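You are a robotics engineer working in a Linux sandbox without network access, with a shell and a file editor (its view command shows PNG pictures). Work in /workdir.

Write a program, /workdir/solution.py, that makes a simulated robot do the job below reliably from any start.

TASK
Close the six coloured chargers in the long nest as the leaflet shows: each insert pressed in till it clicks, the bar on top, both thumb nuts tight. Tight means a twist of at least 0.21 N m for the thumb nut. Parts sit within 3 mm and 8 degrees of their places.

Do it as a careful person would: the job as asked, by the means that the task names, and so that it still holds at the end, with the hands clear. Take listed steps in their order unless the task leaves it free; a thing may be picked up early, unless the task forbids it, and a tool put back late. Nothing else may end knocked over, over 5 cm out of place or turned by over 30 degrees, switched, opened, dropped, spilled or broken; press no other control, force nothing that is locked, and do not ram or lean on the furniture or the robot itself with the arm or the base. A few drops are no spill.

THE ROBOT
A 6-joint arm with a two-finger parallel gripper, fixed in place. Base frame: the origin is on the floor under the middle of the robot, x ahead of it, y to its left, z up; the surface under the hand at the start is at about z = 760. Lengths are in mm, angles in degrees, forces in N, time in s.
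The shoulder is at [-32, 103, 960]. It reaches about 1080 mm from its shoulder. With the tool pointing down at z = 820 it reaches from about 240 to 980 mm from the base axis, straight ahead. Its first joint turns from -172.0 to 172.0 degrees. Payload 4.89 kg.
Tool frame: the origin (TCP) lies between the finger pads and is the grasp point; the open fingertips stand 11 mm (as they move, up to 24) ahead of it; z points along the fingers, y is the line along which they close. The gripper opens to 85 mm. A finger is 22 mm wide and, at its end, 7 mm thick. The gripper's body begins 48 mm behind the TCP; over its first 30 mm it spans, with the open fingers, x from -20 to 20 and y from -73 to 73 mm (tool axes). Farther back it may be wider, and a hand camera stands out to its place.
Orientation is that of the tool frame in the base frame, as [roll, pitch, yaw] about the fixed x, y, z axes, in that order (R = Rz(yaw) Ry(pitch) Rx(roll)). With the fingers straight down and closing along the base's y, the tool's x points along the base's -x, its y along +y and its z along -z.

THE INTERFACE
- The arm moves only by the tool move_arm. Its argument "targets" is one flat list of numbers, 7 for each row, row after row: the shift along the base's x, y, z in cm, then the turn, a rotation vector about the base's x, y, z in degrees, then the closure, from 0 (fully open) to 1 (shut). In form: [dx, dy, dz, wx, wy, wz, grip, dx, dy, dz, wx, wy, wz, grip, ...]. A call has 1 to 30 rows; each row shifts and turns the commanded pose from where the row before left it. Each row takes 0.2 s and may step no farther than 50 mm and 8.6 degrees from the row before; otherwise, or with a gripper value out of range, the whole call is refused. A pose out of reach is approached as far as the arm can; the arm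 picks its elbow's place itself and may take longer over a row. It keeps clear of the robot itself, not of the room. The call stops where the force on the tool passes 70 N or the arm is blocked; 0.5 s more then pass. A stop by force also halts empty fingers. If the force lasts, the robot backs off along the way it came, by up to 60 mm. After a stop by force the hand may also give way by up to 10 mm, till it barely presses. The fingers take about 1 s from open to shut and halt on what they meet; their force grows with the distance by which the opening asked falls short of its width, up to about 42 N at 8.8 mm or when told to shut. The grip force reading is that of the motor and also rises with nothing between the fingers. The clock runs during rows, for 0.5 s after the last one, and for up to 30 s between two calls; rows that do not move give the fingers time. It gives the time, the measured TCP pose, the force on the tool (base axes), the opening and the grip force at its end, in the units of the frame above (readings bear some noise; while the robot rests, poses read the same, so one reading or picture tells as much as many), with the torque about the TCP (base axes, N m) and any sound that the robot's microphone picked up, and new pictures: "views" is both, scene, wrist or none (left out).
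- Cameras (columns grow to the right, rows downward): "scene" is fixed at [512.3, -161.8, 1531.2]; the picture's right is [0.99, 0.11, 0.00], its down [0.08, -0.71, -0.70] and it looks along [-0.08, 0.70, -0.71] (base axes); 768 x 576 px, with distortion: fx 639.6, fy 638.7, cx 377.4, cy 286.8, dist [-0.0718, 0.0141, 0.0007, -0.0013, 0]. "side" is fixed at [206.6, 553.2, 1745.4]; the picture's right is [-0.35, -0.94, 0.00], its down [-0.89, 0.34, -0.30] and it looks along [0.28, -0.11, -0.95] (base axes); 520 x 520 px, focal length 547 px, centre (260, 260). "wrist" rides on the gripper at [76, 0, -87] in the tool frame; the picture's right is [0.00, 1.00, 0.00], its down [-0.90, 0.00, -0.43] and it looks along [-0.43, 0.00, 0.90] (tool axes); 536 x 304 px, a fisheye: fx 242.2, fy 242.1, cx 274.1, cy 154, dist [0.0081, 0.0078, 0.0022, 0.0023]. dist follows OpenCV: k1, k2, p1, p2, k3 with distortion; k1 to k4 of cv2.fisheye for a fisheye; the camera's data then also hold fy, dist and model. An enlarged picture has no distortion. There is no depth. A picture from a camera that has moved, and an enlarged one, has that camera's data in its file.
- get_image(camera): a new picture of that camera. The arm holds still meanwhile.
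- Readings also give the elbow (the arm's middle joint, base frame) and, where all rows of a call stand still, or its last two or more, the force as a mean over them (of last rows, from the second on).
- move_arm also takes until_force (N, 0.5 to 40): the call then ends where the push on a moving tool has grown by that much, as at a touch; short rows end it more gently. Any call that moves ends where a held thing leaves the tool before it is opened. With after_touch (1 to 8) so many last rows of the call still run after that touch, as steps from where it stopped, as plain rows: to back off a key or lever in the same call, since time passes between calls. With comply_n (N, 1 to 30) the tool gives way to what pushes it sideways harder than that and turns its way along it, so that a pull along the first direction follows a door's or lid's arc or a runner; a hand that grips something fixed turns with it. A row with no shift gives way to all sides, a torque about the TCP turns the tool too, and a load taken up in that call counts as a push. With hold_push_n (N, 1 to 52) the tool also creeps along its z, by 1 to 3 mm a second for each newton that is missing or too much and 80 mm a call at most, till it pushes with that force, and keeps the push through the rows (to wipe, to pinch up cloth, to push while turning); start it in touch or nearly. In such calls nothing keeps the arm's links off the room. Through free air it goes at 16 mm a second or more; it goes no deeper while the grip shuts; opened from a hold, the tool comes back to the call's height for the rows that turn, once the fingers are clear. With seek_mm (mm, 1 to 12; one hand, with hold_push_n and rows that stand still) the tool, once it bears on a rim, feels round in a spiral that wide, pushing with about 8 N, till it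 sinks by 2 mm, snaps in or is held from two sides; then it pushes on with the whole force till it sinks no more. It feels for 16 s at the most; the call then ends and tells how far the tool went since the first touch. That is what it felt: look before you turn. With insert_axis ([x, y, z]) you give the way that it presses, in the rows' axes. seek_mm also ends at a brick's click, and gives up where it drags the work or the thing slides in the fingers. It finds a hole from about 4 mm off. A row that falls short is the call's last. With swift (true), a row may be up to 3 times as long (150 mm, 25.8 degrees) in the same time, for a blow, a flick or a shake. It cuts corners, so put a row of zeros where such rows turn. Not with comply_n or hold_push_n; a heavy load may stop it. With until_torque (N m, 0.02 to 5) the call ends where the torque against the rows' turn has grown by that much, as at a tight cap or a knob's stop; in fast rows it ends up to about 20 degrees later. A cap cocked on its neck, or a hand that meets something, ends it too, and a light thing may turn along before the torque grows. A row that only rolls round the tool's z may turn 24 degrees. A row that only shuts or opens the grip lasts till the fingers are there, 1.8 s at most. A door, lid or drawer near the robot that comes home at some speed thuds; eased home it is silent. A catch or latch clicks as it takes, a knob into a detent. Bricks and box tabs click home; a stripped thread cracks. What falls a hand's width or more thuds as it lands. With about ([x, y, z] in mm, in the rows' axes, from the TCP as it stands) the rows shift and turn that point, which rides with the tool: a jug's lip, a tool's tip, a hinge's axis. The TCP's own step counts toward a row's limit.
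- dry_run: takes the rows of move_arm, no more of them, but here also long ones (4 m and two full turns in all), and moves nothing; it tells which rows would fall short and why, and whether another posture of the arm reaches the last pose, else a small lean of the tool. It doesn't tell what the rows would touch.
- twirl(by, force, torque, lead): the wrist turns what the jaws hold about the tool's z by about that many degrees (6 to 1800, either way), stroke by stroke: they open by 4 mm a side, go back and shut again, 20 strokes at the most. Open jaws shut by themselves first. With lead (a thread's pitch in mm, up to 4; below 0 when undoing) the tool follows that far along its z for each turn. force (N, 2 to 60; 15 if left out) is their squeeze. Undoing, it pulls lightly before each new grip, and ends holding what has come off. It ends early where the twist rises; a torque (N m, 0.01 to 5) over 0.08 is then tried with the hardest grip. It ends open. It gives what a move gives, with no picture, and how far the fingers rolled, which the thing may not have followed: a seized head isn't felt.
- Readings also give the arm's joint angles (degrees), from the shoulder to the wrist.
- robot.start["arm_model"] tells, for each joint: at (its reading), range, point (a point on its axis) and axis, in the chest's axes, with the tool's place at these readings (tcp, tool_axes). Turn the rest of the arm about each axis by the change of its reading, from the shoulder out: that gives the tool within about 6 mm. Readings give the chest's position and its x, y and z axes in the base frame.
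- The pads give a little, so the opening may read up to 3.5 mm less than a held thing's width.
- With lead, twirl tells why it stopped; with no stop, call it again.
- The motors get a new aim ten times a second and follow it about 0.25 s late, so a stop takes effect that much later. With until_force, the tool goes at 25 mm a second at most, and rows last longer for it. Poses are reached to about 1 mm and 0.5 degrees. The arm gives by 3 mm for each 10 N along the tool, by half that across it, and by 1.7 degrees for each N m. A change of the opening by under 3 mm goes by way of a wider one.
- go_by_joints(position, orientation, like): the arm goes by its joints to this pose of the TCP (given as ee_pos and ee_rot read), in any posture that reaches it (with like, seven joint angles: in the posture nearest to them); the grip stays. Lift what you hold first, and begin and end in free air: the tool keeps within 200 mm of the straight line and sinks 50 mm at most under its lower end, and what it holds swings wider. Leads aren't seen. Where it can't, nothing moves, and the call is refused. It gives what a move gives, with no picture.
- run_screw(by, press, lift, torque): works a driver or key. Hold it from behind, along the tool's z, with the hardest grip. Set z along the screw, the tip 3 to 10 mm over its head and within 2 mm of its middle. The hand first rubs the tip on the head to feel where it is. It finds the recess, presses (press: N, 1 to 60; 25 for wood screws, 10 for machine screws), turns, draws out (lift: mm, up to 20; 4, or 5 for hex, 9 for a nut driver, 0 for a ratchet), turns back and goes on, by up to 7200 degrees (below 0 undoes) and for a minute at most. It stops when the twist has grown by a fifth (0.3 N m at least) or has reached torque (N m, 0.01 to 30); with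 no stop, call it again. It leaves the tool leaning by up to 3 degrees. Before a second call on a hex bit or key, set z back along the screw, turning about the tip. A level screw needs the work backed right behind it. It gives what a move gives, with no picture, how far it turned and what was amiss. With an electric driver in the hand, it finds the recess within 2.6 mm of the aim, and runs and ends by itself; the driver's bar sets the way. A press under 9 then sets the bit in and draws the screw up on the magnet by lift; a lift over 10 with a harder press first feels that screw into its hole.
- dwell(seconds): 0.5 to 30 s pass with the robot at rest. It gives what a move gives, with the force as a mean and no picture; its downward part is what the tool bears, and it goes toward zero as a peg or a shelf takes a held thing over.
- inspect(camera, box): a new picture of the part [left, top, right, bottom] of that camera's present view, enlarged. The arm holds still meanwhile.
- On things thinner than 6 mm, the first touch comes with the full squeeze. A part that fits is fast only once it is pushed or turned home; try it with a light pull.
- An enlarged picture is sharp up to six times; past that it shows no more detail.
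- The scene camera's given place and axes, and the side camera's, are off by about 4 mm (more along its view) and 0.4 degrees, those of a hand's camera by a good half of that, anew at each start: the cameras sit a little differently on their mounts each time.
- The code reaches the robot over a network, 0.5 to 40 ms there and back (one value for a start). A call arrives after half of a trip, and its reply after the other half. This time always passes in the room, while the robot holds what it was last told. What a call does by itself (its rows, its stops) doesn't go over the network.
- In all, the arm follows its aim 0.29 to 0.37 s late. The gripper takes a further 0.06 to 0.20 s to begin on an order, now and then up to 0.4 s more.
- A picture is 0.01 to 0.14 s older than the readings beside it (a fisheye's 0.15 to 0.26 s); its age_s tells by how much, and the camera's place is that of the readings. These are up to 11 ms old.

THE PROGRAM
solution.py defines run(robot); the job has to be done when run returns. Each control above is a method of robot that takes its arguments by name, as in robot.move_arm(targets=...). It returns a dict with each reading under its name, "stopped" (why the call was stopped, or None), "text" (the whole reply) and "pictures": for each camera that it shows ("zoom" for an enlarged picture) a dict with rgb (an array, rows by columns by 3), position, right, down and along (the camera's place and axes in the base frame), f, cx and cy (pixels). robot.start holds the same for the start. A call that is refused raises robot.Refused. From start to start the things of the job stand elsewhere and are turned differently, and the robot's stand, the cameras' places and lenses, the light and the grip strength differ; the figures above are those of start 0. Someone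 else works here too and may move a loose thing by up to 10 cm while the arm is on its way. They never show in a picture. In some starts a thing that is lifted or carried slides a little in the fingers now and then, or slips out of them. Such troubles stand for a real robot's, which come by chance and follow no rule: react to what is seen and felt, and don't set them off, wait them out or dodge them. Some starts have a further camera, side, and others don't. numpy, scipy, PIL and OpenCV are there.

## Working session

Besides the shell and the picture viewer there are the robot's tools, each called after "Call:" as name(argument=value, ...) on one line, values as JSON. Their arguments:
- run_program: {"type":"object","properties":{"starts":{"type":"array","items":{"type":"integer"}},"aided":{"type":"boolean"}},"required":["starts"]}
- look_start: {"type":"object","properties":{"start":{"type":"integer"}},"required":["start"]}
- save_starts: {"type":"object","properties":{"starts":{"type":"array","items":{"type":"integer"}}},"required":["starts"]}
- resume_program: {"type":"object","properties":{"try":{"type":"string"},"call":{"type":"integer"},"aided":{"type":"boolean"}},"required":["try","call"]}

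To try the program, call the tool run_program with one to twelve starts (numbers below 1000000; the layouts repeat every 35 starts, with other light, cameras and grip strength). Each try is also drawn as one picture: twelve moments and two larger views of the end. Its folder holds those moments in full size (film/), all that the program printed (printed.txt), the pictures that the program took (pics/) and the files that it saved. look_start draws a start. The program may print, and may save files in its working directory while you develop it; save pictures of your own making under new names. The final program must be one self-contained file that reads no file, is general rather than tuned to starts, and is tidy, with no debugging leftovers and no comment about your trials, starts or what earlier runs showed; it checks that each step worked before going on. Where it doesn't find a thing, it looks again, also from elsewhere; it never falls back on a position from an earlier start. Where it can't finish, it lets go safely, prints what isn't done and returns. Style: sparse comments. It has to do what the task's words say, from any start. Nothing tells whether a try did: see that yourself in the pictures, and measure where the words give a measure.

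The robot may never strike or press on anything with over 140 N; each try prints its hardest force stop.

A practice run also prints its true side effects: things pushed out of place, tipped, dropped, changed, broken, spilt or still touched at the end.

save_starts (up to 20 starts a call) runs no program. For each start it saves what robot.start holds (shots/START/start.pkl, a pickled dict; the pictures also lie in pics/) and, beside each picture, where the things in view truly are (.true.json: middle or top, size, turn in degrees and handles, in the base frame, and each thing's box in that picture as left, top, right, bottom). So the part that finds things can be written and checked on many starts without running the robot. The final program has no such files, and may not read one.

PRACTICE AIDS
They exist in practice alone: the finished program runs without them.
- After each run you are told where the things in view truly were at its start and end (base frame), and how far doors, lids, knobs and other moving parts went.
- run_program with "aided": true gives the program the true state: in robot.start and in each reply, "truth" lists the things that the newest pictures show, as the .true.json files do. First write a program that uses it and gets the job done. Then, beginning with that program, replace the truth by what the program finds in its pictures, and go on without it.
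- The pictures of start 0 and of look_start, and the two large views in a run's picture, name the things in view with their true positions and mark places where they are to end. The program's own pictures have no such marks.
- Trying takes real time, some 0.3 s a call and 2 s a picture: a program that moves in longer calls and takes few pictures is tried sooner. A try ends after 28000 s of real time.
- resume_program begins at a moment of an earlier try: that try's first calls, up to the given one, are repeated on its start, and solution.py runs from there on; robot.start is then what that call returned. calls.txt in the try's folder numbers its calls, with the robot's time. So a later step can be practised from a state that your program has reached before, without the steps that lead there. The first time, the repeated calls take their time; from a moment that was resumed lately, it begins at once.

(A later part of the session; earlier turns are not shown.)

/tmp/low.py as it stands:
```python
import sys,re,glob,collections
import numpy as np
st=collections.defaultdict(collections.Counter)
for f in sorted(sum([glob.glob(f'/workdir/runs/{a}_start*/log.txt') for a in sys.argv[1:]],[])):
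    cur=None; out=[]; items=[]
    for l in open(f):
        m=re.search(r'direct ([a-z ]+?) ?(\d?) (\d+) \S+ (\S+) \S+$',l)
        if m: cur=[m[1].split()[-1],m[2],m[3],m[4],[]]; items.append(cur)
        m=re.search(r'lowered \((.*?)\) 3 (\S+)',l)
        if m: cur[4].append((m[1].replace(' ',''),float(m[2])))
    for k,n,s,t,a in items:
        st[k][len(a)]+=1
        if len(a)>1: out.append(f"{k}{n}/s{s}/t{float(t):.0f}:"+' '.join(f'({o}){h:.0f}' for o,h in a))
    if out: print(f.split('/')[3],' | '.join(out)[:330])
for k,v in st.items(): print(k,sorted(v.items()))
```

```bash
cd /workdir; cat src/g_grasp.py src/h_cell.py
```

```text
# ---------------------------------------------------------------- grasps

LEANS, SKEWS = span(16.5, 1.5), (15, -15, 25, -25, 35, -35, 45, -45)
HOVER, RELEASE = 28.0, 6.5


def box_points(low, high, pitch):
    points = grid(*(np.linspace(a, b, int(np.ceil((b - a) / pitch)) + 1) for a, b in zip(low, high)))
    return points[np.any((points == low) | (points == high), 1)]


def finger_points(opening):
    back = np.arange(6, 39, 4)
    points = np.r_[grid([-9, -4.5, 0, 4.5, 9], [0, 3.5, 7], [0]), grid([-11, 11], [0, 7], [3, *back]),
                   grid([-9, 0, 9], [13], back), box_points((-14, 1, 38), (14, 27, 60), 9.5)]
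    points = points * [1, 1, -1] + [0, opening / 2, tip_ahead(opening)]
    return np.r_[points, points * [1, -1, 1]]


HAND_POINTS = np.concatenate([box_points((-20, -72, -95), (20, 72, -55), 21), box_points((65, -16, -115), (97, 16, -84), 17),
                              box_points((-55, -25, -121), (-33, 25, -85), 19)]
                             + [lifted(rounded(86, 86, 43, facets=4), z) for z in range(-85, -190, -20)])


def near_hand(relief, arm, poses):
    """A price for how near the gripper's body and the wrist come to things; infinite for a touch."""
    points, cost = apply(poses, HAND_POINTS), np.zeros(len(poses))
    for margin, over, price in ((10, 3, np.inf), (18, 10, 12)):
        cost[relief.overlap(points, margin) > -over] += price
    cost[relief.overlap(arm.wrist(place(poses), axis(poses, 'z'))[0], 65) > -75] = np.inf
    return cost


def near_fingers(relief, poses, opening):
    points, cost = apply(poses, finger_points(opening)), np.zeros(len(poses))
    for margin, over, price in ((1, -0.4, np.inf), (2, 0.8, 25), (4, 2, 8)):
        cost[relief.overlap(points, margin) > -over] += price
    return cost


def backed_off(pose, distance):
    """The pose moved up as steeply as the fingers' planes allow."""
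    closing = axis(pose, 'y')
    return frame(distance * unit(UP - closing[..., 2:] * closing)) @ pose


class Sides:
    """Two opposite sides to grip a shape by, with the tool's pitches, depths and offsets; a round one counts as spun."""

    def __init__(self, closing, contact, width, pitches, depths, offsets=(0,), price=0.0, exact=True, spin=0):
        self.closing, self.contact, self.width, self.exact = closing, np.array(contact, float), width, exact
        self.spin = rot('z', spin)
        flip, pitch, self.depth, offset = grid([0, 180], pitches, depths, offsets).T
        approach = -UP if abs(closing[2]) < 0.5 else Y
        square = frame(contact)
        square[:3, :3] = np.stack([np.cross(closing, approach), closing, approach], 1)
        self.tools = square @ rot('y', pitch) @ rot('z', flip) @ shift(offset, 0, self.depth - tip_ahead(width))
        self.prices = price + 2.5 * np.abs(self.depth - depths[0]) + np.abs(offset)

    def picks(self, part, relief, arm, leans, skew):
        """Cost, tool in the part's frame, tool pose and opening of each grasp; the pads turn the part by the skew."""
        index, lean = grid(np.arange(len(self.tools)), leans).T
        index = index.astype(int)
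        tools = about(self.contact, lean[:, None] * axis(self.tools[index], 'x')) @ self.tools[index]
        poses = about(apply(part.pose, self.contact), skew * UP) @ part.pose @ self.spin @ tools
        tilt, turn = angle(axis(poses, 'z'), -UP), np.radians(abs(skew))
        openings = self.width / np.cos(turn) + 22 * np.tan(turn) + np.array([12, 8.5, 5.5])
        cost = self.prices[index] + 0.3 * tilt + 4 * np.abs(lean) + 2 * abs(skew) + 10 * ~arm.reaches(poses, 10)
        keep = (tilt < (25 if skew else 62)) & (np.abs(axis(poses, 'y')[:, 2]) < 0.55) & arm.reaches(poses)
        keep &= (self.depth[index] - self.width / 2 * np.sin(np.radians(np.abs(lean))) > 1.9) & (openings[-1] < MAX_OPENING)
        keep[keep] = relief.overlap(apply(poses[keep], finger_points(self.width)), 1) < 0.4
        keep = np.flatnonzero(keep)[np.argsort(cost[keep])[:1500]]
        poses, openings = poses[keep], np.minimum(openings, MAX_OPENING)
        room = np.array([near_fingers(relief, poses, opening) + 5 * k for k, opening in enumerate(openings)])
        cost = cost[keep] + room.min(0) + near_hand(relief, arm, poses)
        opening, free = openings[room.argmin(0)], np.isfinite(cost)
        free &= relief.overlap(apply(backed_off(poses, HOVER), finger_points(openings[1])), 1) < 0
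        return [column[free] for column in (cost, tools[keep], poses, opening)]

    def landing(self, poses, relief, arm, leeway, tilt_price=0.3, margin=5.0):
        """A price for letting go at these tool poses, where the fingers may stop short by the leeway."""
        short = relief.overlap(apply(poses, finger_points(self.width + 3)))
        poses = raised(poses, np.maximum(short, 0))
        tilt = angle(axis(poses, 'z'), -UP)
        free = (short < leeway + 0.4) & (tilt < 67 - margin) & arm.reaches(poses, margin) & arm.reaches(raised(poses, 50), margin)
        cost = np.where(free, tilt_price * tilt + np.maximum(short, 0), np.inf)
        cost[free] += near_hand(relief, arm, poses[free])
        return cost


CASING_SIDES = [Sides(Y, (0, 0, -5), 20.4, span(40, 5), (8, 5, 3)),
                Sides(X, (0, 0, -7), 37.5, span(90, 5), (7, 5.5, 4), span(5, 2.5), 15),
                Sides(UP, (0, 0, -28.5), 57.0, np.arange(0, 360, 10), (7, 5), span(3, 3), 30, exact=False)]
SIDES = {INSERT: [Sides(Y, (0, 0, -1.5), 16.0, span(60, 5), (5.5, 4, 2.5), span(5, 5)),
                  Sides(X, (0, 0, -1.5), 37.0, span(120, 5), (6, 5, 4), span(6, 3), 15),
                  Sides(X, (0, 0, -19), 29.6, np.r_[span(40, 10) - 90, span(40, 10) + 90], (5, 3, 2), exact=False),
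                  Sides(UP, (0, 0, -19), 39.0, np.arange(0, 360, 10), (5, 3, 2), span(12, 3), 20, exact=False)],
         NUT: [Sides(X, (0, 0, -5.5), 29.7, span(180, 7.5), (4.5, 3), span(8, 4), spin=spin) for spin in range(0, 180, 20)]
         + [Sides(UP, (0, 0, -8), 16.0, np.arange(0, 360, 15), (5, 2), span(6, 6), 20, exact=False)],
         BAR: [Sides(Y, (0, 0, 0), 26.0, [0], (9.5, 8, 7, 6, 5.5, 5, 4.5), span(20, 20))],
         **{shape: CASING_SIDES for shape in CASINGS.values()}}


class Grasp:
    def __init__(self, sides, index, cost, pose, opening):
        self.sides, self.index, self.cost, self.pose, self.opening = sides, index, cost, pose, opening

    def held(self, part, tool):
        """The part's pose in the hand once the pads have centred it and squared it about the tool's axis."""
        hold = inv(tool) @ part.pose @ self.sides.spin
        contact, closing = apply(hold, self.sides.contact), hold[:3, :3] @ self.sides.closing
        return shift(y=-contact[1]) @ about(contact, UP * np.degrees(np.arcsin(closing[0]) * np.sign(closing[1]))) @ hold


def seen_in_hand(part, sides, tool, view):
    """The held part as the view shows it. One view tells little of depth, so a slide has to be plain to count."""
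    contact = apply(part.pose, sides.contact)
    basis = frame(contact - place(tool)) @ tool
    if part.shape is BAR:
        return fit(part, [view], (), (0, 0.2, 1, 0.5, 1, 0.3), basis, (4, 2, 1.2))
    sight = apply(inv(basis), place(view.camera))
    basis = basis @ rot('y', np.degrees(np.arctan2(sight[0], sight[2])))

    def slide(thing):
        motion = inv(basis) @ thing.pose @ inv(part.pose) @ basis
        return norm(place(motion) * [1, 0, 1]), norm(turn_of(motion))

    def tried(pose):
        thing = fit(Thing(part.shape, pose), [view], (), (1.2, 0.7, 0.01, 2.5, 3, 2.5), basis, (3, 1.5, 1.2))
        size = np.square(slide(thing)) @ [1, 1 / 8]
        return rating(thing, [view], doubt=400) - 0.01 * min(size / 1.3, size / 24 + 4.7), thing

    turns = [0, 14, -14] if sides.closing[0] and part.shape is not NUT else [0]
    found = [tried(basis @ shift(across) @ rot('y', pitch) @ inv(basis) @ part.pose @ rot('z', turn))
             for across, pitch, turn in grid(span(5, 2.5), span(30, 15), turns)]
    for _, thing in sorted(found, key=first)[-3:]:
        found += [tried(frame(depth * axis(basis, 'z')) @ thing.pose) for depth in span(6, 1)]
    thing = max(found, key=first)[1]
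    return thing if max(slide(thing)) > 2.3 and rating(thing, [view]) > 0.3 else part


def grasps(part, places, room, relief, arm, failed=(), parking=False):
    """Grasps, best first, that take the part clear of `room` and put it in one of the places clear of `relief`."""
    terms = [0] if parking else {INSERT: [15], NUT: [5, 2.0]}.get(part.shape, [0])
    usable = [sides for sides in SIDES[part.shape] if parking or (sides.exact and failed.count(sides) < 2)]
    stages = [([0], [0]), (LEANS if parking else LEANS[np.abs(LEANS) <= 6], [0])]
    found = []
    for leans, skews in stages + [([0], SKEWS)] * bool(parking and failed):
        for sides, skew in itertools.product(usable, skews):
            cost, tools, poses, openings = sides.picks(part, room, arm, leans, skew)
            for index, target in enumerate(places if len(cost) else []):
                total = cost + sides.landing(target @ tools, relief, arm, *terms) + 40 * failed.count(sides)
                best = total.argmin()
                if np.isfinite(total[best]):
                    found.append(Grasp(sides, index, total[best], poses[best], openings[best]))
        if found:
            break
    return sorted(found, key=lambda grasp: grasp.cost)
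# ---------------------------------------------------------------- looking

TILES = [(-200, -170), (-200, 70), (10, 70), (220, 70), (220, -170), (10, -170)]
OUTER_TILES = [(-110, -330), (-370, -260), (-370, -20), (330, -60), (330, -260), (110, -330)]
ROLLS = span(165, 30)
SURE = 0.42


class Cell:
    """What is known of the bench, and the ways to look at it."""

    def __init__(self, robot):
        self.robot, self.arm = robot, Arm(robot)
        self.mount = Mount()
        self.lens = View(robot.start['pictures']['wrist'], Mount())
        self.eye = inv(self.arm.pose) @ self.lens.given
        self.bench = BENCH
        self.tray, self.nest, self.leaflet = (Thing(shape, UPRIGHT) for shape in (TRAY, NEST, LEAFLET))
        self.ground = self.held = None
        self.loose, self.fitted, self.overviews = [], {}, []

    def things(self, without=None):
        known = [self.tray, self.nest, self.leaflet, *self.loose, *self.fitted.values()]
        return [thing for thing in known if thing is not without and thing.score > SURE]

    def relief(self, without=None):
        return self.ground.plus([thing for thing in self.things(without) if thing is not self.leaflet])

    def walled(self, relief):
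        return relief.plus([self.leaflet, Thing(SCREW_MACHINE, self.tray.pose)])

    def travel(self, goal, rest=0):
        """Goes up, over and down, no higher than it must, and by touch where the way down is narrow."""
        arm, relief = self.arm, self.ground and self.relief()
        points = np.r_[HAND_POINTS, finger_points(arm.opening), finger_points(MAX_OPENING * (1 - arm.closure))]
        if self.held:
            points = np.r_[points, apply(self.held.pose, box_points(*self.held.shape.bounds, 10))]
        for height in range(110 if self.held else 180, 360, 12):
            over = [arm.eased(raised(T, max(0.0, self.bench + height - T[2, 3]))) for T in (arm.aim, goal)]
            way = apply(np.array([arm.eased(T) for T in over[:1] + arm.path(*over, step=12)]), points)
            if not relief or (relief.overlap(way, 14).max() < -12 and way[..., 2].min() > self.bench + 75):
                break
        narrow = min(relief.overlap(apply(goal, points), 5) + 5, over[1][2, 3] - goal[2, 3]) if relief else 0
        stopped = arm.move(*over, raised(goal, max(narrow, 0)), rest=rest)
        if stopped or (narrow > 0 and arm.feel(goal, 5, 4)):
            raise Trouble(stopped or 'the hand met something on its way down')

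    def zoom(self, point, half):
        local = apply(inv(self.arm.pose @ self.eye), point)
        reach = np.clip(self.lens.focal[0] * np.arctan(half / norm(local)), 45, self.lens.size[1] / 2 - 1)
        middle = np.clip(self.lens.pixels(local), reach, self.lens.size - reach)
        reply = self.robot.inspect(camera='wrist', box=[int(v) for v in (*(middle - reach), *(middle + reach))])
        note(truth=reply.get('truth'))
        return View(reply['pictures']['zoom'], self.mount, self.arm.pose, self.arm.opening)

    def look(self, point, half, distance, toward=UP, subject=None, rolls=ROLLS):
        """A picture round the point, from as near to the given direction as reach and clear sight allow."""
        arm, focal, middle = self.arm, self.lens.focal[0], self.lens.centre[1]
        reach = max(45, focal * np.arctan(half / distance))
        rows = np.linspace(reach + 1, max(reach + 1, 172 - reach), 2)
        a, b, roll, row, scale = grid(span(1.2, 0.15), span(1.2, 0.15), rolls, rows, [1, 1.25, 1.5]).T
        back = unit(unit(toward) + np.c_[a, b, 0 * a])
        pitch = angle(axis(self.eye, 'z'), UP) - np.degrees((middle - row) / focal)
        poses = arm.pose_at(point + back * distance * scale[:, None], -back, roll) @ rot('y', pitch) @ frame(-place(self.eye))
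        cost = (3 * angle(back, toward) + 200 * scale + angle(axis(poses, 'z'), -UP)
                + np.abs(arm.posture(poses)[1] - arm.posture(arm.aim)[1]) / 6)
        outline = apply(poses, np.r_[lifted(np.zeros((5, 2)), [20, -40, -100, -170, -240]), [place(self.eye)]])
        free = arm.reaches(poses, 10) & (outline[..., 2].min(1) > self.bench + (120 if self.ground else 300))
        if self.ground:
            relief = self.relief(subject)
            free &= relief.overlap(np.hstack([outline, arm.wrist(place(poses), axis(poses, 'z'))[0] - 60 * UP]), 85) < -15
            if subject:
                cost += 100 * (relief.overlap(point + back[:, None] * np.arange(10, 100, 4)[:, None], 6) > 0)
        if not free.any():
            return None
        self.travel(poses[np.where(free, cost, np.inf).argmin()], rest=2)
        return self.zoom(point, half)

    def looks(self, *wishes):
        return [view for view in (self.look(*wish) for wish in wishes) if view]

    def find_fixtures(self):
        """Finds the tray, the nest and the leaflet from high above."""
        scene = View(self.robot.start['pictures']['scene'], Mount())
        aim, guess = aimed_at(scene, BENCH), find_large(TRAY, BENCH + TRAY_HEIGHT, [scene], 550)[1]
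        centres = [guess.middle + 60 * unit(self.arm.base - guess.middle) * [1, 1, 0]] if guess else []
        centres += [aim + offset for offset in ((0, 0, 0), (250, 0, 0), (0, 250, 0), (-250, 0, 0), (0, -250, 0))]
        self.overviews, tray, nest = [], (0.0, None), (0.0, None)
        for centre in centres:
            for view in self.looks((centre, 320, 480)):
                self.overviews.append(view)
                tray = max(tray, find_large(TRAY, BENCH + TRAY_HEIGHT, [view], 350), key=first)
                nest = max(nest, find_large(NEST, BENCH + NEST_HEIGHT, [view], 350), key=first)
                note('fixtures', tray[0], nest[0], views=[view], things=[tray[1], nest[1]])
            if tray[0] > 0.33 and nest[0] > (0.4 if self.fitted else 0.6):
                break
        else:
            raise Trouble('the nest or the tray was not found')
        self.tray.pose, self.nest.pose = tray[1].pose, nest[1].pose
        self.fit_tray(self.overviews)
        self.ground = self.walled(Relief(np.r_[place(self.tray.pose)[:2] - Relief.SIZE / 2, self.bench]))
        self.measure_nest()

    def fit_tray(self, views):
        """Fits the tray, which also matches fairly well one pocket off, and the leaflet behind it."""
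        shifted = self.tray.pose @ shift(span(TRAY_PITCH, TRAY_PITCH))
        self.tray = best_fit(TRAY, shifted, views, self.things(self.tray), (5, 5, 0.5, 0, 0, 1.2), (12, 6, 3))[1]
        foot = self.tray.pose @ shift(45, 160, 1.5 - TRAY_HEIGHT)
        self.leaflet = fit_leaflet(Thing(LEAFLET, foot @ rot('x', 60)), views, 12, (25, 10, 4, 2))

    def measure_nest(self):
        """Fits the nest closely and turns it so that its sticker is at -y; the varied rolls give the camera's mount."""
        nest, corners = self.nest, ((-1, -1), (-1, 1), (1, 1), (1, -1))
        views = self.looks(*((apply(nest.pose, 70 * along * X), 110, 270, UP + 0.5 * across * axis(nest.pose, 'y'), None, rolls)
                             for (along, across), rolls in zip(corners, np.split(ROLLS, 4))))
        fit(nest, views + self.overviews, self.things(), (3, 3, 2, 0.2, 0.2, 1), reaches=(6, 3, 1.5, 1.5), mount=self.mount)
        sides = [sticker_seen(nest.pose @ rot('z', turn), views) for turn in (0, 180)]
        note('nest', place(nest.pose), rating(nest, views), sides, place(self.mount.error), views=views, things=[nest])
        if rating(nest, views, self.things()) < 0.5 or max(sides) < 2 * min(sides) + 0.1:
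            raise Trouble('the front of the nest was not made out')
        nest.pose = flat(*place(nest.pose), heading(axis(nest.pose, 'x')) + 180 * np.argmax(sides))
        self.bench = self.ground.origin[2] = nest.pose[2, 3] - NEST_HEIGHT

    def follow_nest(self, views):
        """Refits the nest, which can slide; returns whether it is still about where it was."""
        fit(self.nest, views, self.things(), (3, 3, 0, 0, 0, 1), reaches=(6, 3, 1.5))
        return rating(self.nest, views, self.things()) > 0.55

    def survey(self, shapes, due, expected, wide):
        """Looks over the bench for the loose parts, also in the expected poses; only those due can be on the nest."""
        self.arm.ask(MAX_OPENING)
        self.loose = []
        views = self.looks(*((apply(self.tray.pose, np.r_[tile, -TRAY_HEIGHT]), 175, 420)
                             for tile in TILES + OUTER_TILES * wide))
        if not self.follow_nest(views):
            self.find_fixtures()
        self.fit_tray(views + self.overviews)
        others = self.things()
        found = find_parts([shape for shape in shapes if shape is not BAR], views, self.bench, self.tray, self.nest, others, wide)
        found += find_bar(views, self.bench, others) if BAR in shapes else []
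        found += [best_fit(shape, self.nest.pose @ poses, views, others, (2, 2, 3, 2, 2, 0)) for shape, poses in expected]
        for score, part in sorted(found, key=first, reverse=True):
            part.score = score
            x, y, _ = apply(inv(self.tray.pose), part.middle)
            early = part.shape not in due and covers(self.nest, part.middle)
            known = any(thing.takes_in(part) and (thing.shape is INSERT or part.shape is not INSERT)
                        for thing in self.fitted.values())
            double = any(thing.takes_in(part) and part.takes_in(thing) for thing in self.loose)
            if score > 0.25 and abs(x) < 400 and y < 175 and not (early or known or double):
                self.loose.append(part)
        self.ground = self.walled(clutter(self.ground.origin, views, self.things()))
        note('survey', [(t.shape.name, round(t.score, 2), apply(inv(self.tray.pose), t.middle).round()) for t in self.loose],
             views=views, things=self.things())

    def look_round(self, part):
        """Looks at a part from all sides, to tell how much room there is beside it."""
        views = self.looks(*((part.middle, 140, 300, UP + 0.7 * axis(rot('z', yaw), 'x')) for yaw in (0, 90, 180, 270)))
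        self.ground = self.walled(clutter(self.ground.origin, views, self.things(), self.ground))
        note('look round', views=views, things=self.things())

    def search(self, part, views):
        """The best fit near a part that may lie otherwise than was thought: (rating, thing)."""
        others, reaches, good = self.things(part), (5, 2.5, 1.3), 0.62
        if part.shape is BAR:
            return best_fit(BAR, [part.pose], views, others, (2, 2, 2, 1, 0.5, 1), reaches)
        turns = np.array([UPRIGHT, about(max(part.shape.middle[2], -20) * UP, (0, 180, 0))]
                         + [frame(turn=size * way) for size in (18, -18, 38, -38) for way in np.eye(3)])

        def best_of(poses):
            return best_fit(part.shape, poses, views, others, (2, 2, 2, 6, 6, 5), reaches, good)

        def refined(best):
            for moves in (frame(np.r_[3 * np.eye(3), -3 * np.eye(3)]), turns):
                if best[0] < good:
                    best = max(best, best_of(best[1].pose @ moves), key=first)
            return best

        def is_new(thing):
            return not any(other.shape is part.shape and other.takes_in(thing) for other in others)

        best = refined(best_of(part.pose @ turns))
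        if best[0] < 0.54:
            found = find_parts([part.shape], views, self.bench, self.tray, self.nest, others, True)
            poses = [thing.pose for _, thing in sorted(found, key=first, reverse=True)
                     if norm(thing.middle - part.middle) < 35 and is_new(thing)]
            score, thing = refined(best_of(poses[:6])) if poses else best
            if score > max(best[0], 0.45) and all(view.shows(thing.corners, others).mean() > 0.5 for view in views):
                best = score, thing
        return best[0] * is_new(best[1]), best[1]

    def study(self, part):
        """Fits a part closely from two sides; returns the views, or nothing if the part is not there."""
        across, unsure = unit(np.cross(axis(part.pose, 'x'), UP)), part.score <= SURE
        if part.shape is BAR:
            views = self.looks(*((apply(part.pose, 120 * side * X), 70, 250, UP + 0.3 * side * across) for side in (1, -1)))
        else:
            views = self.looks(*((part.middle, 45, 240, UP + 0.5 * side * across, part) for side in (1, -1)))
        part.score, thing = self.search(part, views)
        note('study', part.shape.name, part.score, thing.middle, angle(axis(thing.pose, 'z'), UP), views=views, things=[thing])
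        if part.score < SURE or (part.shape is INSERT and axis(thing.pose, 'z')[2] < -0.7):
            # Something else, or an insert of the stock, which stands on its cap: it is still in the way.
            if not (unsure or covers(self.tray, part.middle) or covers(self.nest, part.middle)):
                self.ground = self.ground.plus([part if part.score < SURE else thing])
            return []
        part.pose = thing.pose
        if unsure:
            self.ground = self.ground.minus(part, 8)
        return views
```

```bash
cd /workdir; cat src/i_job.py; ls runs | tail -30; ls runs/036_start46; ls -d /tmp/src_*; cat dev/ev.sh
```

```text
# ---------------------------------------------------------------- the job

SEARCH = [(0, 0), (0, 0), (2, 0), (-2, 0), (4, 0), (-4, 0), (0, 1.5), (0, -1.5)]
TORQUE, PITCH = 0.3, 1.25


class Seat:
    """A place in the nest, and the heights over it at which a part enters, is surely in, and may be let go."""

    def __init__(self, name, shape, x, z, heights):
        self.name, self.shape, self.x, self.z = name, shape, x, z
        self.entry, self.begun, self.allowance = heights


STEPS = [[Seat(f'{colour} casing {k + 1}', CASINGS[colour], POCKETS[k], 24, (33, 10, 3.5)) for k, colour in enumerate(ORDER)],
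         [Seat(f'insert {k + 1}', INSERT, x, 27, (37, 25, 21)) for k, x in enumerate(POCKETS)],
         [Seat('bar', BAR, 0, 40, (24, 22, 3.5))],
         [Seat(f'thumb nut {k + 1}', NUT, x, 56, (13, 0, 8.5)) for k, x in enumerate((-STUD, STUD))]]


class Job(Cell):
    def __init__(self, robot):
        super().__init__(robot)
        self.failures = []

    def failed(self, part):
        """The sides by which the part could not be taken where it is; None where it was not even tried."""
        return [sides for spot, sides in self.failures if norm(spot - part.middle) < 12]

    def open_seats(self):
        return [seat for step in STEPS for seat in step if seat not in self.fitted]

    def targets(self, seat):
        """The poses in which a part is right in its seat."""
        pose = self.nest.pose @ shift(seat.x, 0, seat.z)
        if seat.shape is INSERT:
            casing = self.fitted[STEPS[0][STEPS[1].index(seat)]].pose
            across = pose @ rot('z', 90)
            return [flat(*place(casing)[:2], pose[2, 3], heading(axis(across, 'x')) + skew_of(inv(across) @ casing))]
        turns = {BAR: (0, 180), NUT: range(0, 360, 30)}.get(seat.shape, (90, -90))
        return [pose @ rot('z', turn) for turn in turns]

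    def sits(self, part, seat):
        error = inv(self.targets(seat)[0]) @ part.pose
        return (norm(place(error)[:2]) < 3.5 and -4 < error[2, 3] < seat.allowance
                and angle(axis(error, 'z'), UP) < 9 and (part.shape is NUT or abs(skew_of(error)) < 9))

    def pick(self, part, grasp, views):
        """Takes the part after a last look at it, and lifts it clear."""
        arm, others = self.arm, self.things(part)
        self.failures.append((part.middle, grasp.sides))
        arm.ask(grasp.opening)
        self.travel(arm.eased(backed_off(grasp.pose, HOVER)), rest=2)
        view = self.zoom(part.middle, 80 if part.shape is BAR else 36)
        before = part.pose
        fit(part, views + [view], others, (1, 1, 1, 1, 1, 1), reaches=(2.5, 1.3))
        note('last look', rating(part, [view], others), place(part.pose) - place(before), views=[view], things=[part])
        if rating(part, [view], others) < 0.1:
            raise Trouble(f'the {part.shape.name} is no longer there')
        goal = frame(apply(part.pose, grasp.sides.contact) - apply(before, grasp.sides.contact)) @ grasp.pose
        if arm.feel(arm.eased(backed_off(goal, HOVER - 9)), 5) or arm.feel(goal, 5, 4):
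            if arm.pose[2, 3] > goal[2, 3] + 2.5:
                raise Trouble(f'the fingers met something above the {part.shape.name}')
            arm.move(raised(arm.aim, 0.6))
        arm.grip(0)
        if abs(arm.opening - grasp.sides.width) > (2.5 if grasp.sides.exact else 4.5):
            arm.grip(grasp.opening)
            raise Trouble(f'the {part.shape.name} was not gripped')
        self.failures = [(spot, sides) for spot, sides in self.failures if norm(spot - part.middle) > 12]
        self.loose.remove(part)
        self.held = Thing(part.shape, grasp.held(part, arm.pose))
        note('gripped', place(arm.pose) - place(goal), arm.opening)
        stopped = arm.move(backed_off(arm.aim, HOVER), step=14)
        if stopped:
            raise Trouble(stopped)

    def check_grip(self, grasp):
        if abs(self.arm.opening - grasp.sides.width) > 4.5:
            raise Trouble(f'the {self.held.shape.name} has slipped')

    def measure_hold(self, grasp):
        """Corrects the part's pose in the hand from a picture, as it may have slid."""
        self.check_grip(grasp)
        tool, shape = self.arm.pose, self.held.shape
        view = self.zoom(apply(tool @ self.held.pose, shape.middle / 2), 70 if shape is BAR else 38)
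        seen = seen_in_hand(Thing(shape, tool @ self.held.pose), grasp.sides, tool, view)
        note('hold', rating(seen, [view]), apply(inv(tool), apply(seen.pose, grasp.sides.contact)) - apply(self.held.pose, grasp.sides.contact), turn_of(inv(tool) @ seen.pose @ inv(self.held.pose)), views=[view], things=[seen])
        self.held.pose = inv(tool) @ seen.pose

    def let_go(self, opening):
        self.arm.grip(opening)
        self.held = None
        self.arm.move(backed_off(self.arm.aim, 40), step=20)

    def put(self, grasp, seat, target):
        """Lowers the held part into its seat, trying beside it where it catches."""
        arm, above = self.arm, seat.entry + 11
        self.travel(raised(target @ inv(self.held.pose), above), rest=2)
        for along, across in SEARCH:
            self.measure_hold(grasp)
            if seat.shape is NUT:
                target = frame(place(target)) @ rot('z', heading(axis(arm.pose @ self.held.pose, 'x')))
            closing = axis(arm.pose, 'y')
            goal = frame(along * np.cross(closing, UP) + across * closing) @ target @ inv(self.held.pose)
            if not np.isfinite(grasp.sides.landing(goal[None], self.relief(), arm, seat.allowance + 3, margin=0)[0]):
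                raise Trouble(f'the {seat.shape.name} has turned in the fingers')
            arm.move(raised(goal, above))
            arm.feel(raised(goal, seat.entry + 2), 3, 2)
            for force in (3, 8):
                arm.feel(raised(goal, -3), force)
                height = (arm.pose @ self.held.pose)[2, 3] - target[2, 3]
                note('lowered', (along, across), force, height, (place(arm.pose) - place(goal))[:2])
                if not seat.allowance < height < seat.begun:
                    break
            self.check_grip(grasp)
            if height < seat.allowance or (seat.shape is NUT and height < seat.entry + 1 and self.on_stud()):
                return self.let_go(grasp.sides.width + RELEASE)
            arm.move(raised(goal, above), step=15, rest=2)
        raise Trouble(f'the {seat.name} does not go in')

    def on_stud(self):
        """Feels round with the nut until the stud holds it from the sides."""
        felt = self.arm.send([self.arm.aim] * 2, hold_push_n=5, seek_mm=5, insert_axis=[0, 0, -1])
        self.arm.reset_aim()
        note('seek', felt)
        return 'two sides' in (felt or '')

    def parking_places(self, part, relief):
        """Poses for the part on clear ground, roomiest first, that differ from its own only in place and yaw."""
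        tray = self.tray.pose
        resting = frame(-np.r_[part.middle[:2], part.corners[:, 2].min()]) @ part.pose
        if part.shape is BAR:
            poses = frame(apply(tray, grid([0], span(72, 6), [0]))) @ rot('z', -skew_of(inv(tray) @ resting)) @ resting
            outline = apply(poses, grid(span(160, 8), span(13, 13), [0]))
            return poses[relief.under(outline, 8).max(1) < TRAY_HEIGHT + 3]
        spots = apply(tray, grid(span(270, 30), np.arange(-330, -100, 20), [0]))
        spots[:, 2] = self.bench
        room = sum(relief.under(spots, margin) == 0 for margin in (45, 55, 70, 90))
        order = np.argsort(0.002 * norm(spots - part.middle) - room)
        poses = [frame(spot) @ rot('z', heading(self.arm.base - spot) - heading(axis(resting, 'z')) + turn) @ resting
                 for spot in spots[order][room[order] > 0][:30:6] for turn in (35, -35, 75, -75)]
        return np.reshape(poses, (-1, 4, 4))

    def set_down(self, pose):
        """Rests the held part at the pose, by touch, and lets go."""
        arm, shape = self.arm, self.held.shape
        goal, opening = pose @ inv(self.held.pose), self.arm.opening
        self.travel(arm.eased(raised(goal, 25)))
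        if not arm.feel(raised(goal, -12), 3):
            raise Trouble('there is no ground to set the part on')
        part = Thing(shape, arm.pose @ self.held.pose)
        self.let_go(opening + 10)
        self.loose.append(part)

    def across_nest(self, point):
        """The two poses with the tool straight down at the point and closing along the nest, and their rolls."""
        poses = flat(*point, heading(axis(self.nest.pose, 'x')) + np.array([90, -90])) @ TOOL_DOWN
        return poses, self.arm.posture(poses)[1]

    def fingertips_at(self, point, opening):
        poses, rolls = self.across_nest(point)
        return poses[np.abs(rolls).argmin()] @ shift(z=-tip_ahead(opening))

    def press(self, seat):
        arm = self.arm
        goal = self.fingertips_at(place(self.targets(seat)[0]), 0)
        arm.ask(0)
        self.travel(raised(goal, 24), rest=3)
        for force in (15, 25, 36):
            arm.feel(raised(goal, -16), force)
            height = arm.pose[2, 3] - goal[2, 3]
            note('pressed', force, height, arm.sounds)
            arm.move(raised(goal, 30))
            if height < -4:
                break
            if height < 3 and (force > 30 or any('snap' in sound or 'click' in sound for sound in arm.sounds)):
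                return
        raise Trouble(f'the {seat.name} does not click in')

    def square(self, seat):
        """Straightens a charger that is twisted in its pocket; the insert keeps some play in the casing."""
        arm, right = self.arm, self.nest.pose @ shift(seat.x, 0, seat.z) @ rot('z', 90)
        goal = self.fingertips_at(place(right) - 11 * UP, 20)
        for limit in (4, 7, 7):
            view = self.zoom(place(right), 32)
            cap = best_fit(INSERT, right @ rot('z', span(9, 3)), [view], self.things(), (1.5, 1.5, 0, 0, 0, 2), (2.5, 1.2))[1]
            note('square', rating(cap, [view], self.things()), skew_of(inv(right) @ cap.pose), place(inv(right) @ cap.pose), heading(axis(cap.pose, 'x')) % 180, views=[view], things=[cap])
            if abs(skew_of(inv(right) @ cap.pose)) < limit:
                return
            arm.grip(28)
            if not arm.feel(goal, 5):
                arm.grip(0)
                arm.grip(27)
            arm.move(raised(goal, 41), step=20)
        raise Trouble(f'the {seat.name} sits askew')

    def tighten(self, seat):
        """Runs the nut down until the twist is reached, with the fingers low enough to hold it all the way."""
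        arm = self.arm
        goal = self.fingertips_at(place(self.targets(seat)[0]) - 8.5 * UP, 30)
        arm.ask(44)
        self.travel(raised(goal, 28))
        arm.feel(raised(goal, 20), 6)
        for _ in range(6):
            if arm.feel(arm.pose_at(place(goal), -UP, arm.posture(arm.aim)[1]), 6):
                raise Trouble(f'the fingers met the {seat.name}')
            reply = arm.read(self.robot.twirl(by=1500, force=15, torque=TORQUE, lead=PITCH))
            arm.reset_aim()
            arm.ask(max(arm.opening, 44))
            note('twirl', arm.pose[2, 3] - goal[2, 3], reply['stopped'], reply['text'].split('strokes:')[-1][:3].strip())
            if reply['stopped']:
                break
        arm.move(raised(arm.aim, 40))
        if 'torque' not in (reply['stopped'] or ''):
            raise Trouble(f'the {seat.name} is not tight')

    def confirm(self):
        """Looks at the nest; forgets what is not in its seat. The nuts are known by their twist."""
        over = apply(self.nest.pose, 25 * UP)
        views = self.looks((over, 165, 300, UP, None, np.clip(self.across_nest(over)[1], -165, 165)))
        if not self.follow_nest(views):
            raise Trouble('the nest has moved')
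        missing = []
        for seat, thing in self.fitted.items():
            if seat.shape is not NUT and not any(other.shape is not NUT and other.z > seat.z
                                                 and covers(self.fitted[other], thing.middle) for other in self.fitted):
                fit(thing, views, self.things(), (1.5, 1.5, 0, 0, 0, 2), reaches=(4, 2))
                thing.score = rating(thing, views, self.things())
                if thing.score < 0.3 or not self.sits(thing, seat):
                    missing.append(seat)
        note('confirm', rating(self.nest, views, self.things()),
             [(s.name, round(t.score, 2), place(inv(self.nest.pose @ shift(s.x, 0, s.z)) @ t.pose)) for s, t in self.fitted.items()],
             views=views, things=[self.nest, *self.fitted.values()])
        for seat in missing:
            del self.fitted[seat]
        if missing:
            raise Trouble(f'the {missing[0].name} is not in its seat')

    def finish(self, seat, pose):
        if seat.shape is INSERT:
            self.press(seat)
            self.square(seat)
        elif seat.shape is NUT:
            self.tighten(seat)
        self.fitted[seat] = Rider(seat.shape, pose, self.nest)
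        self.confirm()

    def choices(self, part, seats):
        """The seats for the part that nothing else lies on, each with the poses that are right there."""
        others = [other for other in self.loose if other is not part and other.score > SURE]
        return [(seat, target) for seat in seats if seat.shape is part.shape for target in self.targets(seat)
                if all(norm(other.middle - place(target)) > 32 for other in others)]

    def advance(self, seats):
        """Brings one part into one of the seats, or nearer to it; what lies on the nest comes first."""
        parts = [part for part in self.loose if any(seat.shape is part.shape for seat in seats)]
        parts.sort(key=lambda part: len(self.failed(part)) - part.score
                   - (part.score > SURE and covers(self.nest, part.middle)))
        self.arm.sounds.clear()
        stuck = []
        for part in parts:
            likely = part.score > 0.55 and not self.failed(part)
            views = self.study(part)
            if not views:
                self.loose.remove(part)
                self.failures.append((part.middle, None))
                if likely and part.score < SURE:
                    raise Trouble(f'the {part.shape.name} is not where it was seen')
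                continue
            for seat, target in sorted(self.choices(part, seats), key=lambda choice: norm(turn_of(inv(choice[1]) @ part.pose))):
                if self.sits(part, seat):
                    self.loose.remove(part)
                    return self.finish(seat, target)
            if self.bring(part, seats, views, self.relief(part)):
                return None
            stuck.append((part, views))
        for part, views in stuck:
            self.look_round(part)
            if any(self.bring(part, seats, views, room) for room in (self.relief(part), self.relief(part).shrunk())):
                return None
            self.failures.append((part.middle, None))
        raise Trouble(f'no {seats[0].shape.name} was found that can be taken')

    def detour(self, part, places, room, relief):
        """The best way to the places by a stop on clear ground, where a part may be turned over: (cost, grasp, stop)."""
        attitudes, ways = [part.pose], {}
        if axis(part.pose, 'z')[2] < -0.7:
            attitudes = frame(part.middle) @ rot('x', [90, -90])
        elif part.shape is NUT:
            attitudes += [frame(part.middle), frame(part.middle, 180 * UP)]
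        stops = np.concatenate([self.parking_places(Thing(part.shape, pose), relief) for pose in attitudes])
        for grasp in grasps(part, stops, room, relief, self.arm, self.failed(part), parking=True):
            if grasp.index not in ways and all(grasp.cost + 5 < cost for cost, _, _ in ways.values()):
                onward = grasps(Thing(part.shape, stops[grasp.index]), places, relief, relief, self.arm)
                ways[grasp.index] = (grasp.cost + (onward[0].cost if onward else np.inf), grasp, stops[grasp.index])
        return min(ways.values(), key=first, default=(np.inf, None, None))

    def bring(self, part, seats, views, room):
        """Takes the part, clear of `room`, to a seat or to a stop on the way; returns whether there was a grasp."""
        choices, relief = self.choices(part, seats), self.relief(part)
        places = [target for _, target in choices]
        direct = grasps(part, places, room, relief, self.arm, self.failed(part))
        if not direct or direct[0].cost > 70:
            cost, grasp, stop = self.detour(part, places, room, relief)
            if cost + 20 < (direct[0].cost if direct else np.inf):
                note('park', SIDES[part.shape].index(grasp.sides), grasp.cost, cost, angle(axis(grasp.pose, 'z'), -UP), grasp.opening, place(stop))
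                self.pick(part, grasp, views)
                self.set_down(stop)
                return True
        if direct:
            grasp, (seat, target) = direct[0], choices[direct[0].index]
            note('direct', seat.name, SIDES[part.shape].index(grasp.sides), grasp.cost, angle(axis(grasp.pose, 'z'), -UP), grasp.opening)
            self.pick(part, grasp, views)
            self.put(grasp, seat, target)
            self.finish(seat, target)
        return bool(direct)

    def check_nuts(self):
        """Tries the nuts once more, as each may have eased the other."""
        for seat in STEPS[-1]:
            self.finish(seat, self.fitted.pop(seat).pose)

    def free_hand(self):
        """Sets down whatever is still in the fingers, on clear ground if it can, and rises."""
        arm = self.arm
        arm.move(backed_off(arm.aim, 30), step=15)
        if self.held:
            poses = self.parking_places(Thing(self.held.shape, arm.pose @ self.held.pose), self.relief())
            for pose in poses[arm.reaches(poses @ inv(self.held.pose))][::3]:
                if self.held and arm.opening > 4:
                    with contextlib.suppress(Trouble):
                        self.set_down(pose)
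        if self.held and arm.opening > 4:
            arm.feel(raised(arm.aim, self.bench - arm.aim[2, 3]), 3)
            self.let_go(arm.opening + 10)
        self.held = None
        arm.move(raised(arm.aim, max(0.0, self.bench + 190 - arm.aim[2, 3])))

    def run(self):
        self.find_fixtures()
        troubles, progress, lost = 0, 0, True
        for _ in range(90):
            seats = next(filter(None, ([seat for seat in step if seat not in self.fitted] for step in STEPS)), [])
            if troubles > 7:
                break
            try:
                if lost:
                    if troubles:
                        self.free_hand()
                    expected = [(seat.shape, shift(seat.x, 0, seat.z + np.linspace(0, seat.entry, 4)))
                                for seat in seats if seat.shape in (BAR, NUT)]
                    self.survey({seat.shape for seat in self.open_seats()}, {seat.shape for seat in seats}, expected, troubles > 1)
                    lost = False
                if not seats:
                    return self.check_nuts()
                self.advance(seats)
                if len(self.fitted) > progress:
                    troubles, progress = 0, len(self.fitted)
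            except Trouble as trouble:
                print('Looking again:', trouble)
                note('TROUBLE', trouble)
                troubles, lost = troubles + 1, True


def run(robot):
    job = Job(robot)
    try:
        job.run()
    except (Trouble, robot.Refused) as trouble:
        print('Stopped:', trouble)
    job.free_hand()
    left = [seat.name for seat in job.open_seats()]
    print('Not done: ' + ', '.join(left) if left else 'Done: six chargers closed and clamped.')
031_start2
031_start6
032_start0
032_start6
033_start36
033_start37
033_start38
033_start39
033_start43
033_start44
033_start48
033_start50
033_start51
033_start53
034_start36
034_start43
035_start42
035_start44
035_start45
035_start47
035_start48
035_start49
035_start50
035_start53
036_start40
036_start41
036_start46
036_start52
036_start54
036_start77
calls.txt
dbg
film.png
log.txt
printed.txt
solution.py
/tmp/src_023
/tmp/src_024
/tmp/src_025
/tmp/src_027
/tmp/src_031
/tmp/src_032
/tmp/src_035
/tmp/src_036
#!/bin/bash
# ev.sh run_start from to [arm]
f=$(ls -d /workdir/runs/${1%_*}_start${1#*_})/log.txt
awk -v a=${2:-0} -v b=${3:-1e9} -v arm=${4:-0} '{ if (match($0,/t=[0-9.]+/)) t=substr($0,RSTART+2,RLENGTH-2)+0; if (t>=a && t<=b && (arm || $0 !~ /^      \./) && $0 ~ /t=/) print }' $f | sed -e 's/stopped in row [0-9]*: the force on the tool changed.*/TOUCH/' -e 's/array//g' -e 's/  */ /g' -e 's/ cpu=[0-9]*//' -e 's/power insert/ins/' | awk -v w=${W:-190} '{ if ($0 ~ / confirm /) print substr($0,1,30); else print substr($0,1,w) }'
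```

```bash
cd /workdir; cat runs/036_start46/printed.txt | tail -20; W=200 dev/ev.sh 036_46 | grep -n -B25 -m1 TROUBLE; ls runs/036_start46/dbg | head -5; ls runs/036_start46/dbg | wc -l
```

```text
Looking again: the insert 1 is not in its seat
Looking again: the blue casing 1 is not in its seat
Looking again: no blue casing was found that can be taken
Looking again: no blue casing was found that can be taken
Looking again: no blue casing was found that can be taken
Looking again: no blue casing was found that can be taken
Looking again: no blue casing was found that can be taken
Looking again: no blue casing was found that can be taken
Not done: blue casing 1, insert 1, insert 2, insert 3, insert 4, insert 5, insert 6, bar, thumb nut 1, thumb nut 2
33-t=228 direct blue casing 5 0 0.28 0.92 32.4
34-t=233 [021] last look 0.75 [-0.16 -0.08 0.1 ] | truth blue casing [-0.47 0.11 0.13] yaw 154.0 tilt 0
35-t=237 gripped [-0.05 -0.63 -0.33] 20.3
36-t=244 [022] hold 0.45 [-0. -0. -0.] [-0. 0. 0.] | truth blue casing [ 0.3 0.71 -0.38] yaw 27.0 tilt 1
37-t=253 lowered (0, 0) 3 0.26 [-0.44 0.44]
38-t=258 [023] confirm 0.89 [('ye
39-t=266 [024] study red casing 0.66 [482.65 663.33 787.52] 0.81 | truth red casing [-0.35 -0.67 -0.48] yaw -36.0 tilt 0
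40-t=266 direct red casing 6 0 0.24 0.81 32.4
41-t=275 [025] last look 0.69 [-0.1 -0.1 0.13] | truth red casing [-0.37 -0.62 -0.36] yaw -36.0 tilt 0
42-t=280 gripped [-0.4 0.02 0.15] 20.8
43-t=286 [026] hold 0.68 [-0.75 0.32 3.19] [-0.38 -0.98 -0.29] | truth red casing [ 0.49 0.56 -1.84] yaw -153.0 tilt 0
44-t=294 lowered (0, 0) 3 14.08 [-0.45 0.12]
45-t=295 [027] hold 0.69 [-0. -0. 0.] [ 0. -0. -0.] | truth red casing [ 1.43 0.95 -2.05] yaw -153.0 tilt 1
46-t=304 lowered (0, 0) 3 -1.82 [-0.25 -0.18]
47-t=309 [028] confirm 0.9 [('yel
48-t=318 [029] study insert 0.85 [664.35 459.92 787.21] 1.04 | truth ins [-0.65 -0.08 -1.79] yaw 45.0 tilt 0
49-t=318 direct insert 1 0 0.31 1.04 28.0
50-t=325 [030] last look 0.7 [-0.02 0.02 -0.02] | truth ins [-0.65 -0.1 -1.82] yaw 45.0 tilt 0
51-t=329 gripped [-0.06 -0.12 0.53] 16.4
52-t=333 [031] hold 0.51 [-0. -0. -0.] [0. 0. 0.] | truth ins [-0.46 -0.02 -2.12] yaw 27.0 tilt 1
53-t=342 lowered (0, 0) 3 3.66 [-0.24 -0.36]
54-t=350 pressed 15 0.3 ['snap']
55-t=351 [032] square 0.57 -5.6 [-0. -0.28 0. ] 21.51 | truth ins [ 0.29 -0.45 -0.18] yaw 28.0 tilt 0
56-t=361 [033] square 0.66 0.41 [-0.6 0.33 -0. ] 27.52 | truth ins [-0.52 -0.18 -0.18] yaw 28.0 tilt 0
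57-t=364 [034] confirm 0.89 [('ye
58:t=364 TROUBLE the insert 1 is not in its seat
001.pkl
001_fixtures.jpg
002.pkl
002_nest.jpg
003.pkl
114
```

```bash
cd /workdir; cat dev/note.py dev/show.py dev/offline.py dev/build.py; python3 /tmp/low.py 036
```

```text
import os, pickle, time
np.set_printoptions(suppress=True, linewidth=200, precision=2, legacy='1.25')
_log = open('log.txt', 'w'); _n = [0, 0.0, 0]; os.makedirs('dbg', exist_ok=True)
_truth = []
def note(*a, reply=None, aim=None, views=None, things=(), truth=0):
    if truth != 0:
        _truth[:] = truth or []; return
    if reply is not None:
        _n[1] = reply['time']; _n[2] += 1
        print('      . t=%.1f' % reply['time'], reply['ee_pos'], reply['ee_rot'], 'err', None if aim is None else np.array(reply['ee_pos']) - place(aim), 'F', reply['contact_force'], 'w', reply['width'], (reply.get('stopped') or '')[:110], reply.get('heard', ''), file=_log, flush=True)
        return
    tag = ''
    if views:
        _n[0] += 1; tag = '[%03d]' % _n[0]; ims = []
        for view in views:
            img = view.rgb[..., ::-1].copy()
            for t in things:
                if t is None: continue
                p = apply(t.pose, t.shape.contours(*t.outlook(view))[0]); p = p[view.shows(p)]
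                for u in view.project(p): cv2.circle(img, tuple(np.rint(u * 8).astype(int)), 8, (255, 0, 255), -1, cv2.LINE_AA, 3)
            ims.append(cv2.resize(img, (536, 536)) if img.shape[:2] != (536, 536) else img)
        while len(ims) > 3 and len(ims) % 3: ims.append(0 * ims[0])
        cv2.imwrite('dbg/%03d_%s.jpg' % (_n[0], a[0].replace(' ', '_')), np.vstack([np.hstack(ims[k:k + 3]) for k in range(0, len(ims), 3)]))
        pickle.dump(([(cv2.imencode('.jpg', v.rgb, [1, 97])[1], {k: x for k, x in v.__dict__.items() if k not in ('rgb', 'mount')}, v.mount.error) for v in views], [(t.shape.name, t.pose) for t in things if t]), open('dbg/%03d.pkl' % _n[0], 'wb'))
    if len(things) == 1 and _truth and things[0]:
        t = min(_truth, key=lambda t: norm(things[0].middle - t['centre']))
        a += ('| truth', t['name'], things[0].middle - t['centre'], 'yaw', t['yaw'], 'tilt', t['tilt'])
    print('t=%.0f cpu=%.0f' % (_n[1], time.process_time()), tag, *[round(float(x), 2) if isinstance(x, (float, np.floating)) else x for x in a], file=_log, flush=True)
import sys; sys.path.insert(0,'/workdir/dev')
from lib import *
ims=[]; size=int(sys.argv[1]); cols=int(sys.argv[2])
for a in sys.argv[3:]:
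    r,ks=a.split(':'); r=r.replace('_','_start')
    for k in ks.split(','):
        im=cv2.imread(glob.glob(f'/workdir/runs/{r}/dbg/{int(k):03d}_*.jpg')[0])
        for y in range(0,im.shape[0],536):
            for x in range(0,im.shape[1],536):
                t=cv2.resize(im[y:y+536,x:x+536],(size,size),interpolation=cv2.INTER_AREA)
                if t.max()>10: cv2.putText(t,a.split(':')[0]+':'+k,(3,14),0,.5,(0,255,255),1); ims.append(t)
mont(ims,'/tmp/m.jpg',cols)
import sys,re,time; sys.path.insert(0,'/workdir/dev')
from lib import *
def note(*a,**k):
    if a and a[0] in ('park','direct'):
        if a[0]=='park' or a[3]>30: print('    ',*[round(float(x),1) if isinstance(x,(float,np.floating)) else x for x in a],'cpu %.1f'%(time.time()-T0[0]))
exec(source('a_head','b_arm','c_view','d_fit','e_find','f_space','g_grasp','h_cell','i_job'))
T0=[0]
class Fake(Job):
    def __init__(s,run):
        class R: pass
        rb=R(); rb.start=pickle.load(open('/workdir/shots/0/start.pkl','rb')); super().__init__(rb)
        L=open(f'/workdir/runs/{run}/log.txt').read(); k=int(re.search(r'\[(\d+)\] survey',L)[1])
        s.views,ts=dbg(run,k); s.tray,s.nest,s.leaflet=ts[:3]; s.bench=s.nest.pose[2,3]-NEST_HEIGHT; s.overviews=dbg(run,1)[0]; s.overviews[0].mount=s.views[0].mount
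        s.ground=Relief(np.r_[place(s.tray.pose)[:2]-520,s.bench])
    def looks(s,*w): list(w); return s.views
    def look_round(s,p): print('     look round',apply(inv(s.tray.pose),p.middle).round())
    def study(s,p): T0[0]=time.time(); return s.views if p.score>SURE else []
    def pick(s,p,g,v): s.loose.remove(p); s.held=p
    def set_down(s,pose): s.loose.append(Thing(s.held.shape,pose))
    def put(s,*a): pass
    def finish(s,seat,pose): s.fitted[seat]=Rider(seat.shape,pose,s.nest)
if __name__=='__main__':
  for r in sys.argv[1:]:
    j=Fake(r.replace('_','_start')); t=time.time(); j.survey({s.shape for s in j.open_seats()},set(CASINGS.values()),[],False)
    print(r,'survey %.0fs'%(time.time()-t),[(t.shape.name[:3],round(float(t.score),2)) for t in j.loose if t.score<.7],len([t for t in j.loose if t.score>SURE]))
    try:
        for _ in range(40):
            seats=next(filter(None,([s for s in st if s not in j.fitted] for st in STEPS)),None)
            if not seats: break
            j.advance(seats)
    except Trouble as e: print('  TROUBLE',e)
import ast, glob, sys
files = sorted(glob.glob('/workdir/src/*.py'))
parts = [open(f).read().strip('\n') + '\n' for f in files]
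if sys.argv[1:] == ['final']:
    text = '\n\n'.join(parts); lines = text.split('\n'); drop = set()
    for node in ast.walk(ast.parse(text)):
        if isinstance(node, ast.Expr) and isinstance(node.value, ast.Call) and getattr(node.value.func, 'id', '') == 'note':
            drop |= set(range(node.lineno - 1, node.end_lineno))
    text = '\n'.join(l for k, l in enumerate(lines) if k not in drop)
else:
    parts.insert(1, open('/workdir/dev/note.py').read())
    text = '\n\n'.join(parts + [open(f'/workdir/dev/{n}.py').read() for n in sys.argv[1:]])
compile(text, 'solution.py', 'exec'); open('/workdir/solution.py', 'w').write(text); print(len(text.split('\n')), 'lines')
036_start41 insert1/s0/t0:(0,0)32 (0,0)32 (2,0)35 (-2,0)32 (4,0)35 (-4,0)31 (0,1.5)3 | bar/s0/t0:(0,0)16 (0,0)10 | nut1/s0/t1:(0,0)11 (0,0)11
036_start46 casing6/s0/t1:(0,0)14 (0,0)-2 | insert2/s1/t15:(0,0)33 (0,0)30 (2,0)32 (-2,0)27 (4,0)34 (-4,0)24
036_start54 casing2/s0/t0:(0,0)14 (0,0)14 (2,0)-2 | casing1/s0/t1:(0,0)16 (0,0)16 (2,0)-0
casing [(1, 33), (2, 1), (3, 2)]
insert [(1, 29), (6, 1), (7, 1)]
bar [(1, 3), (2, 1)]
nut [(0, 1), (1, 7), (2, 1)]
```

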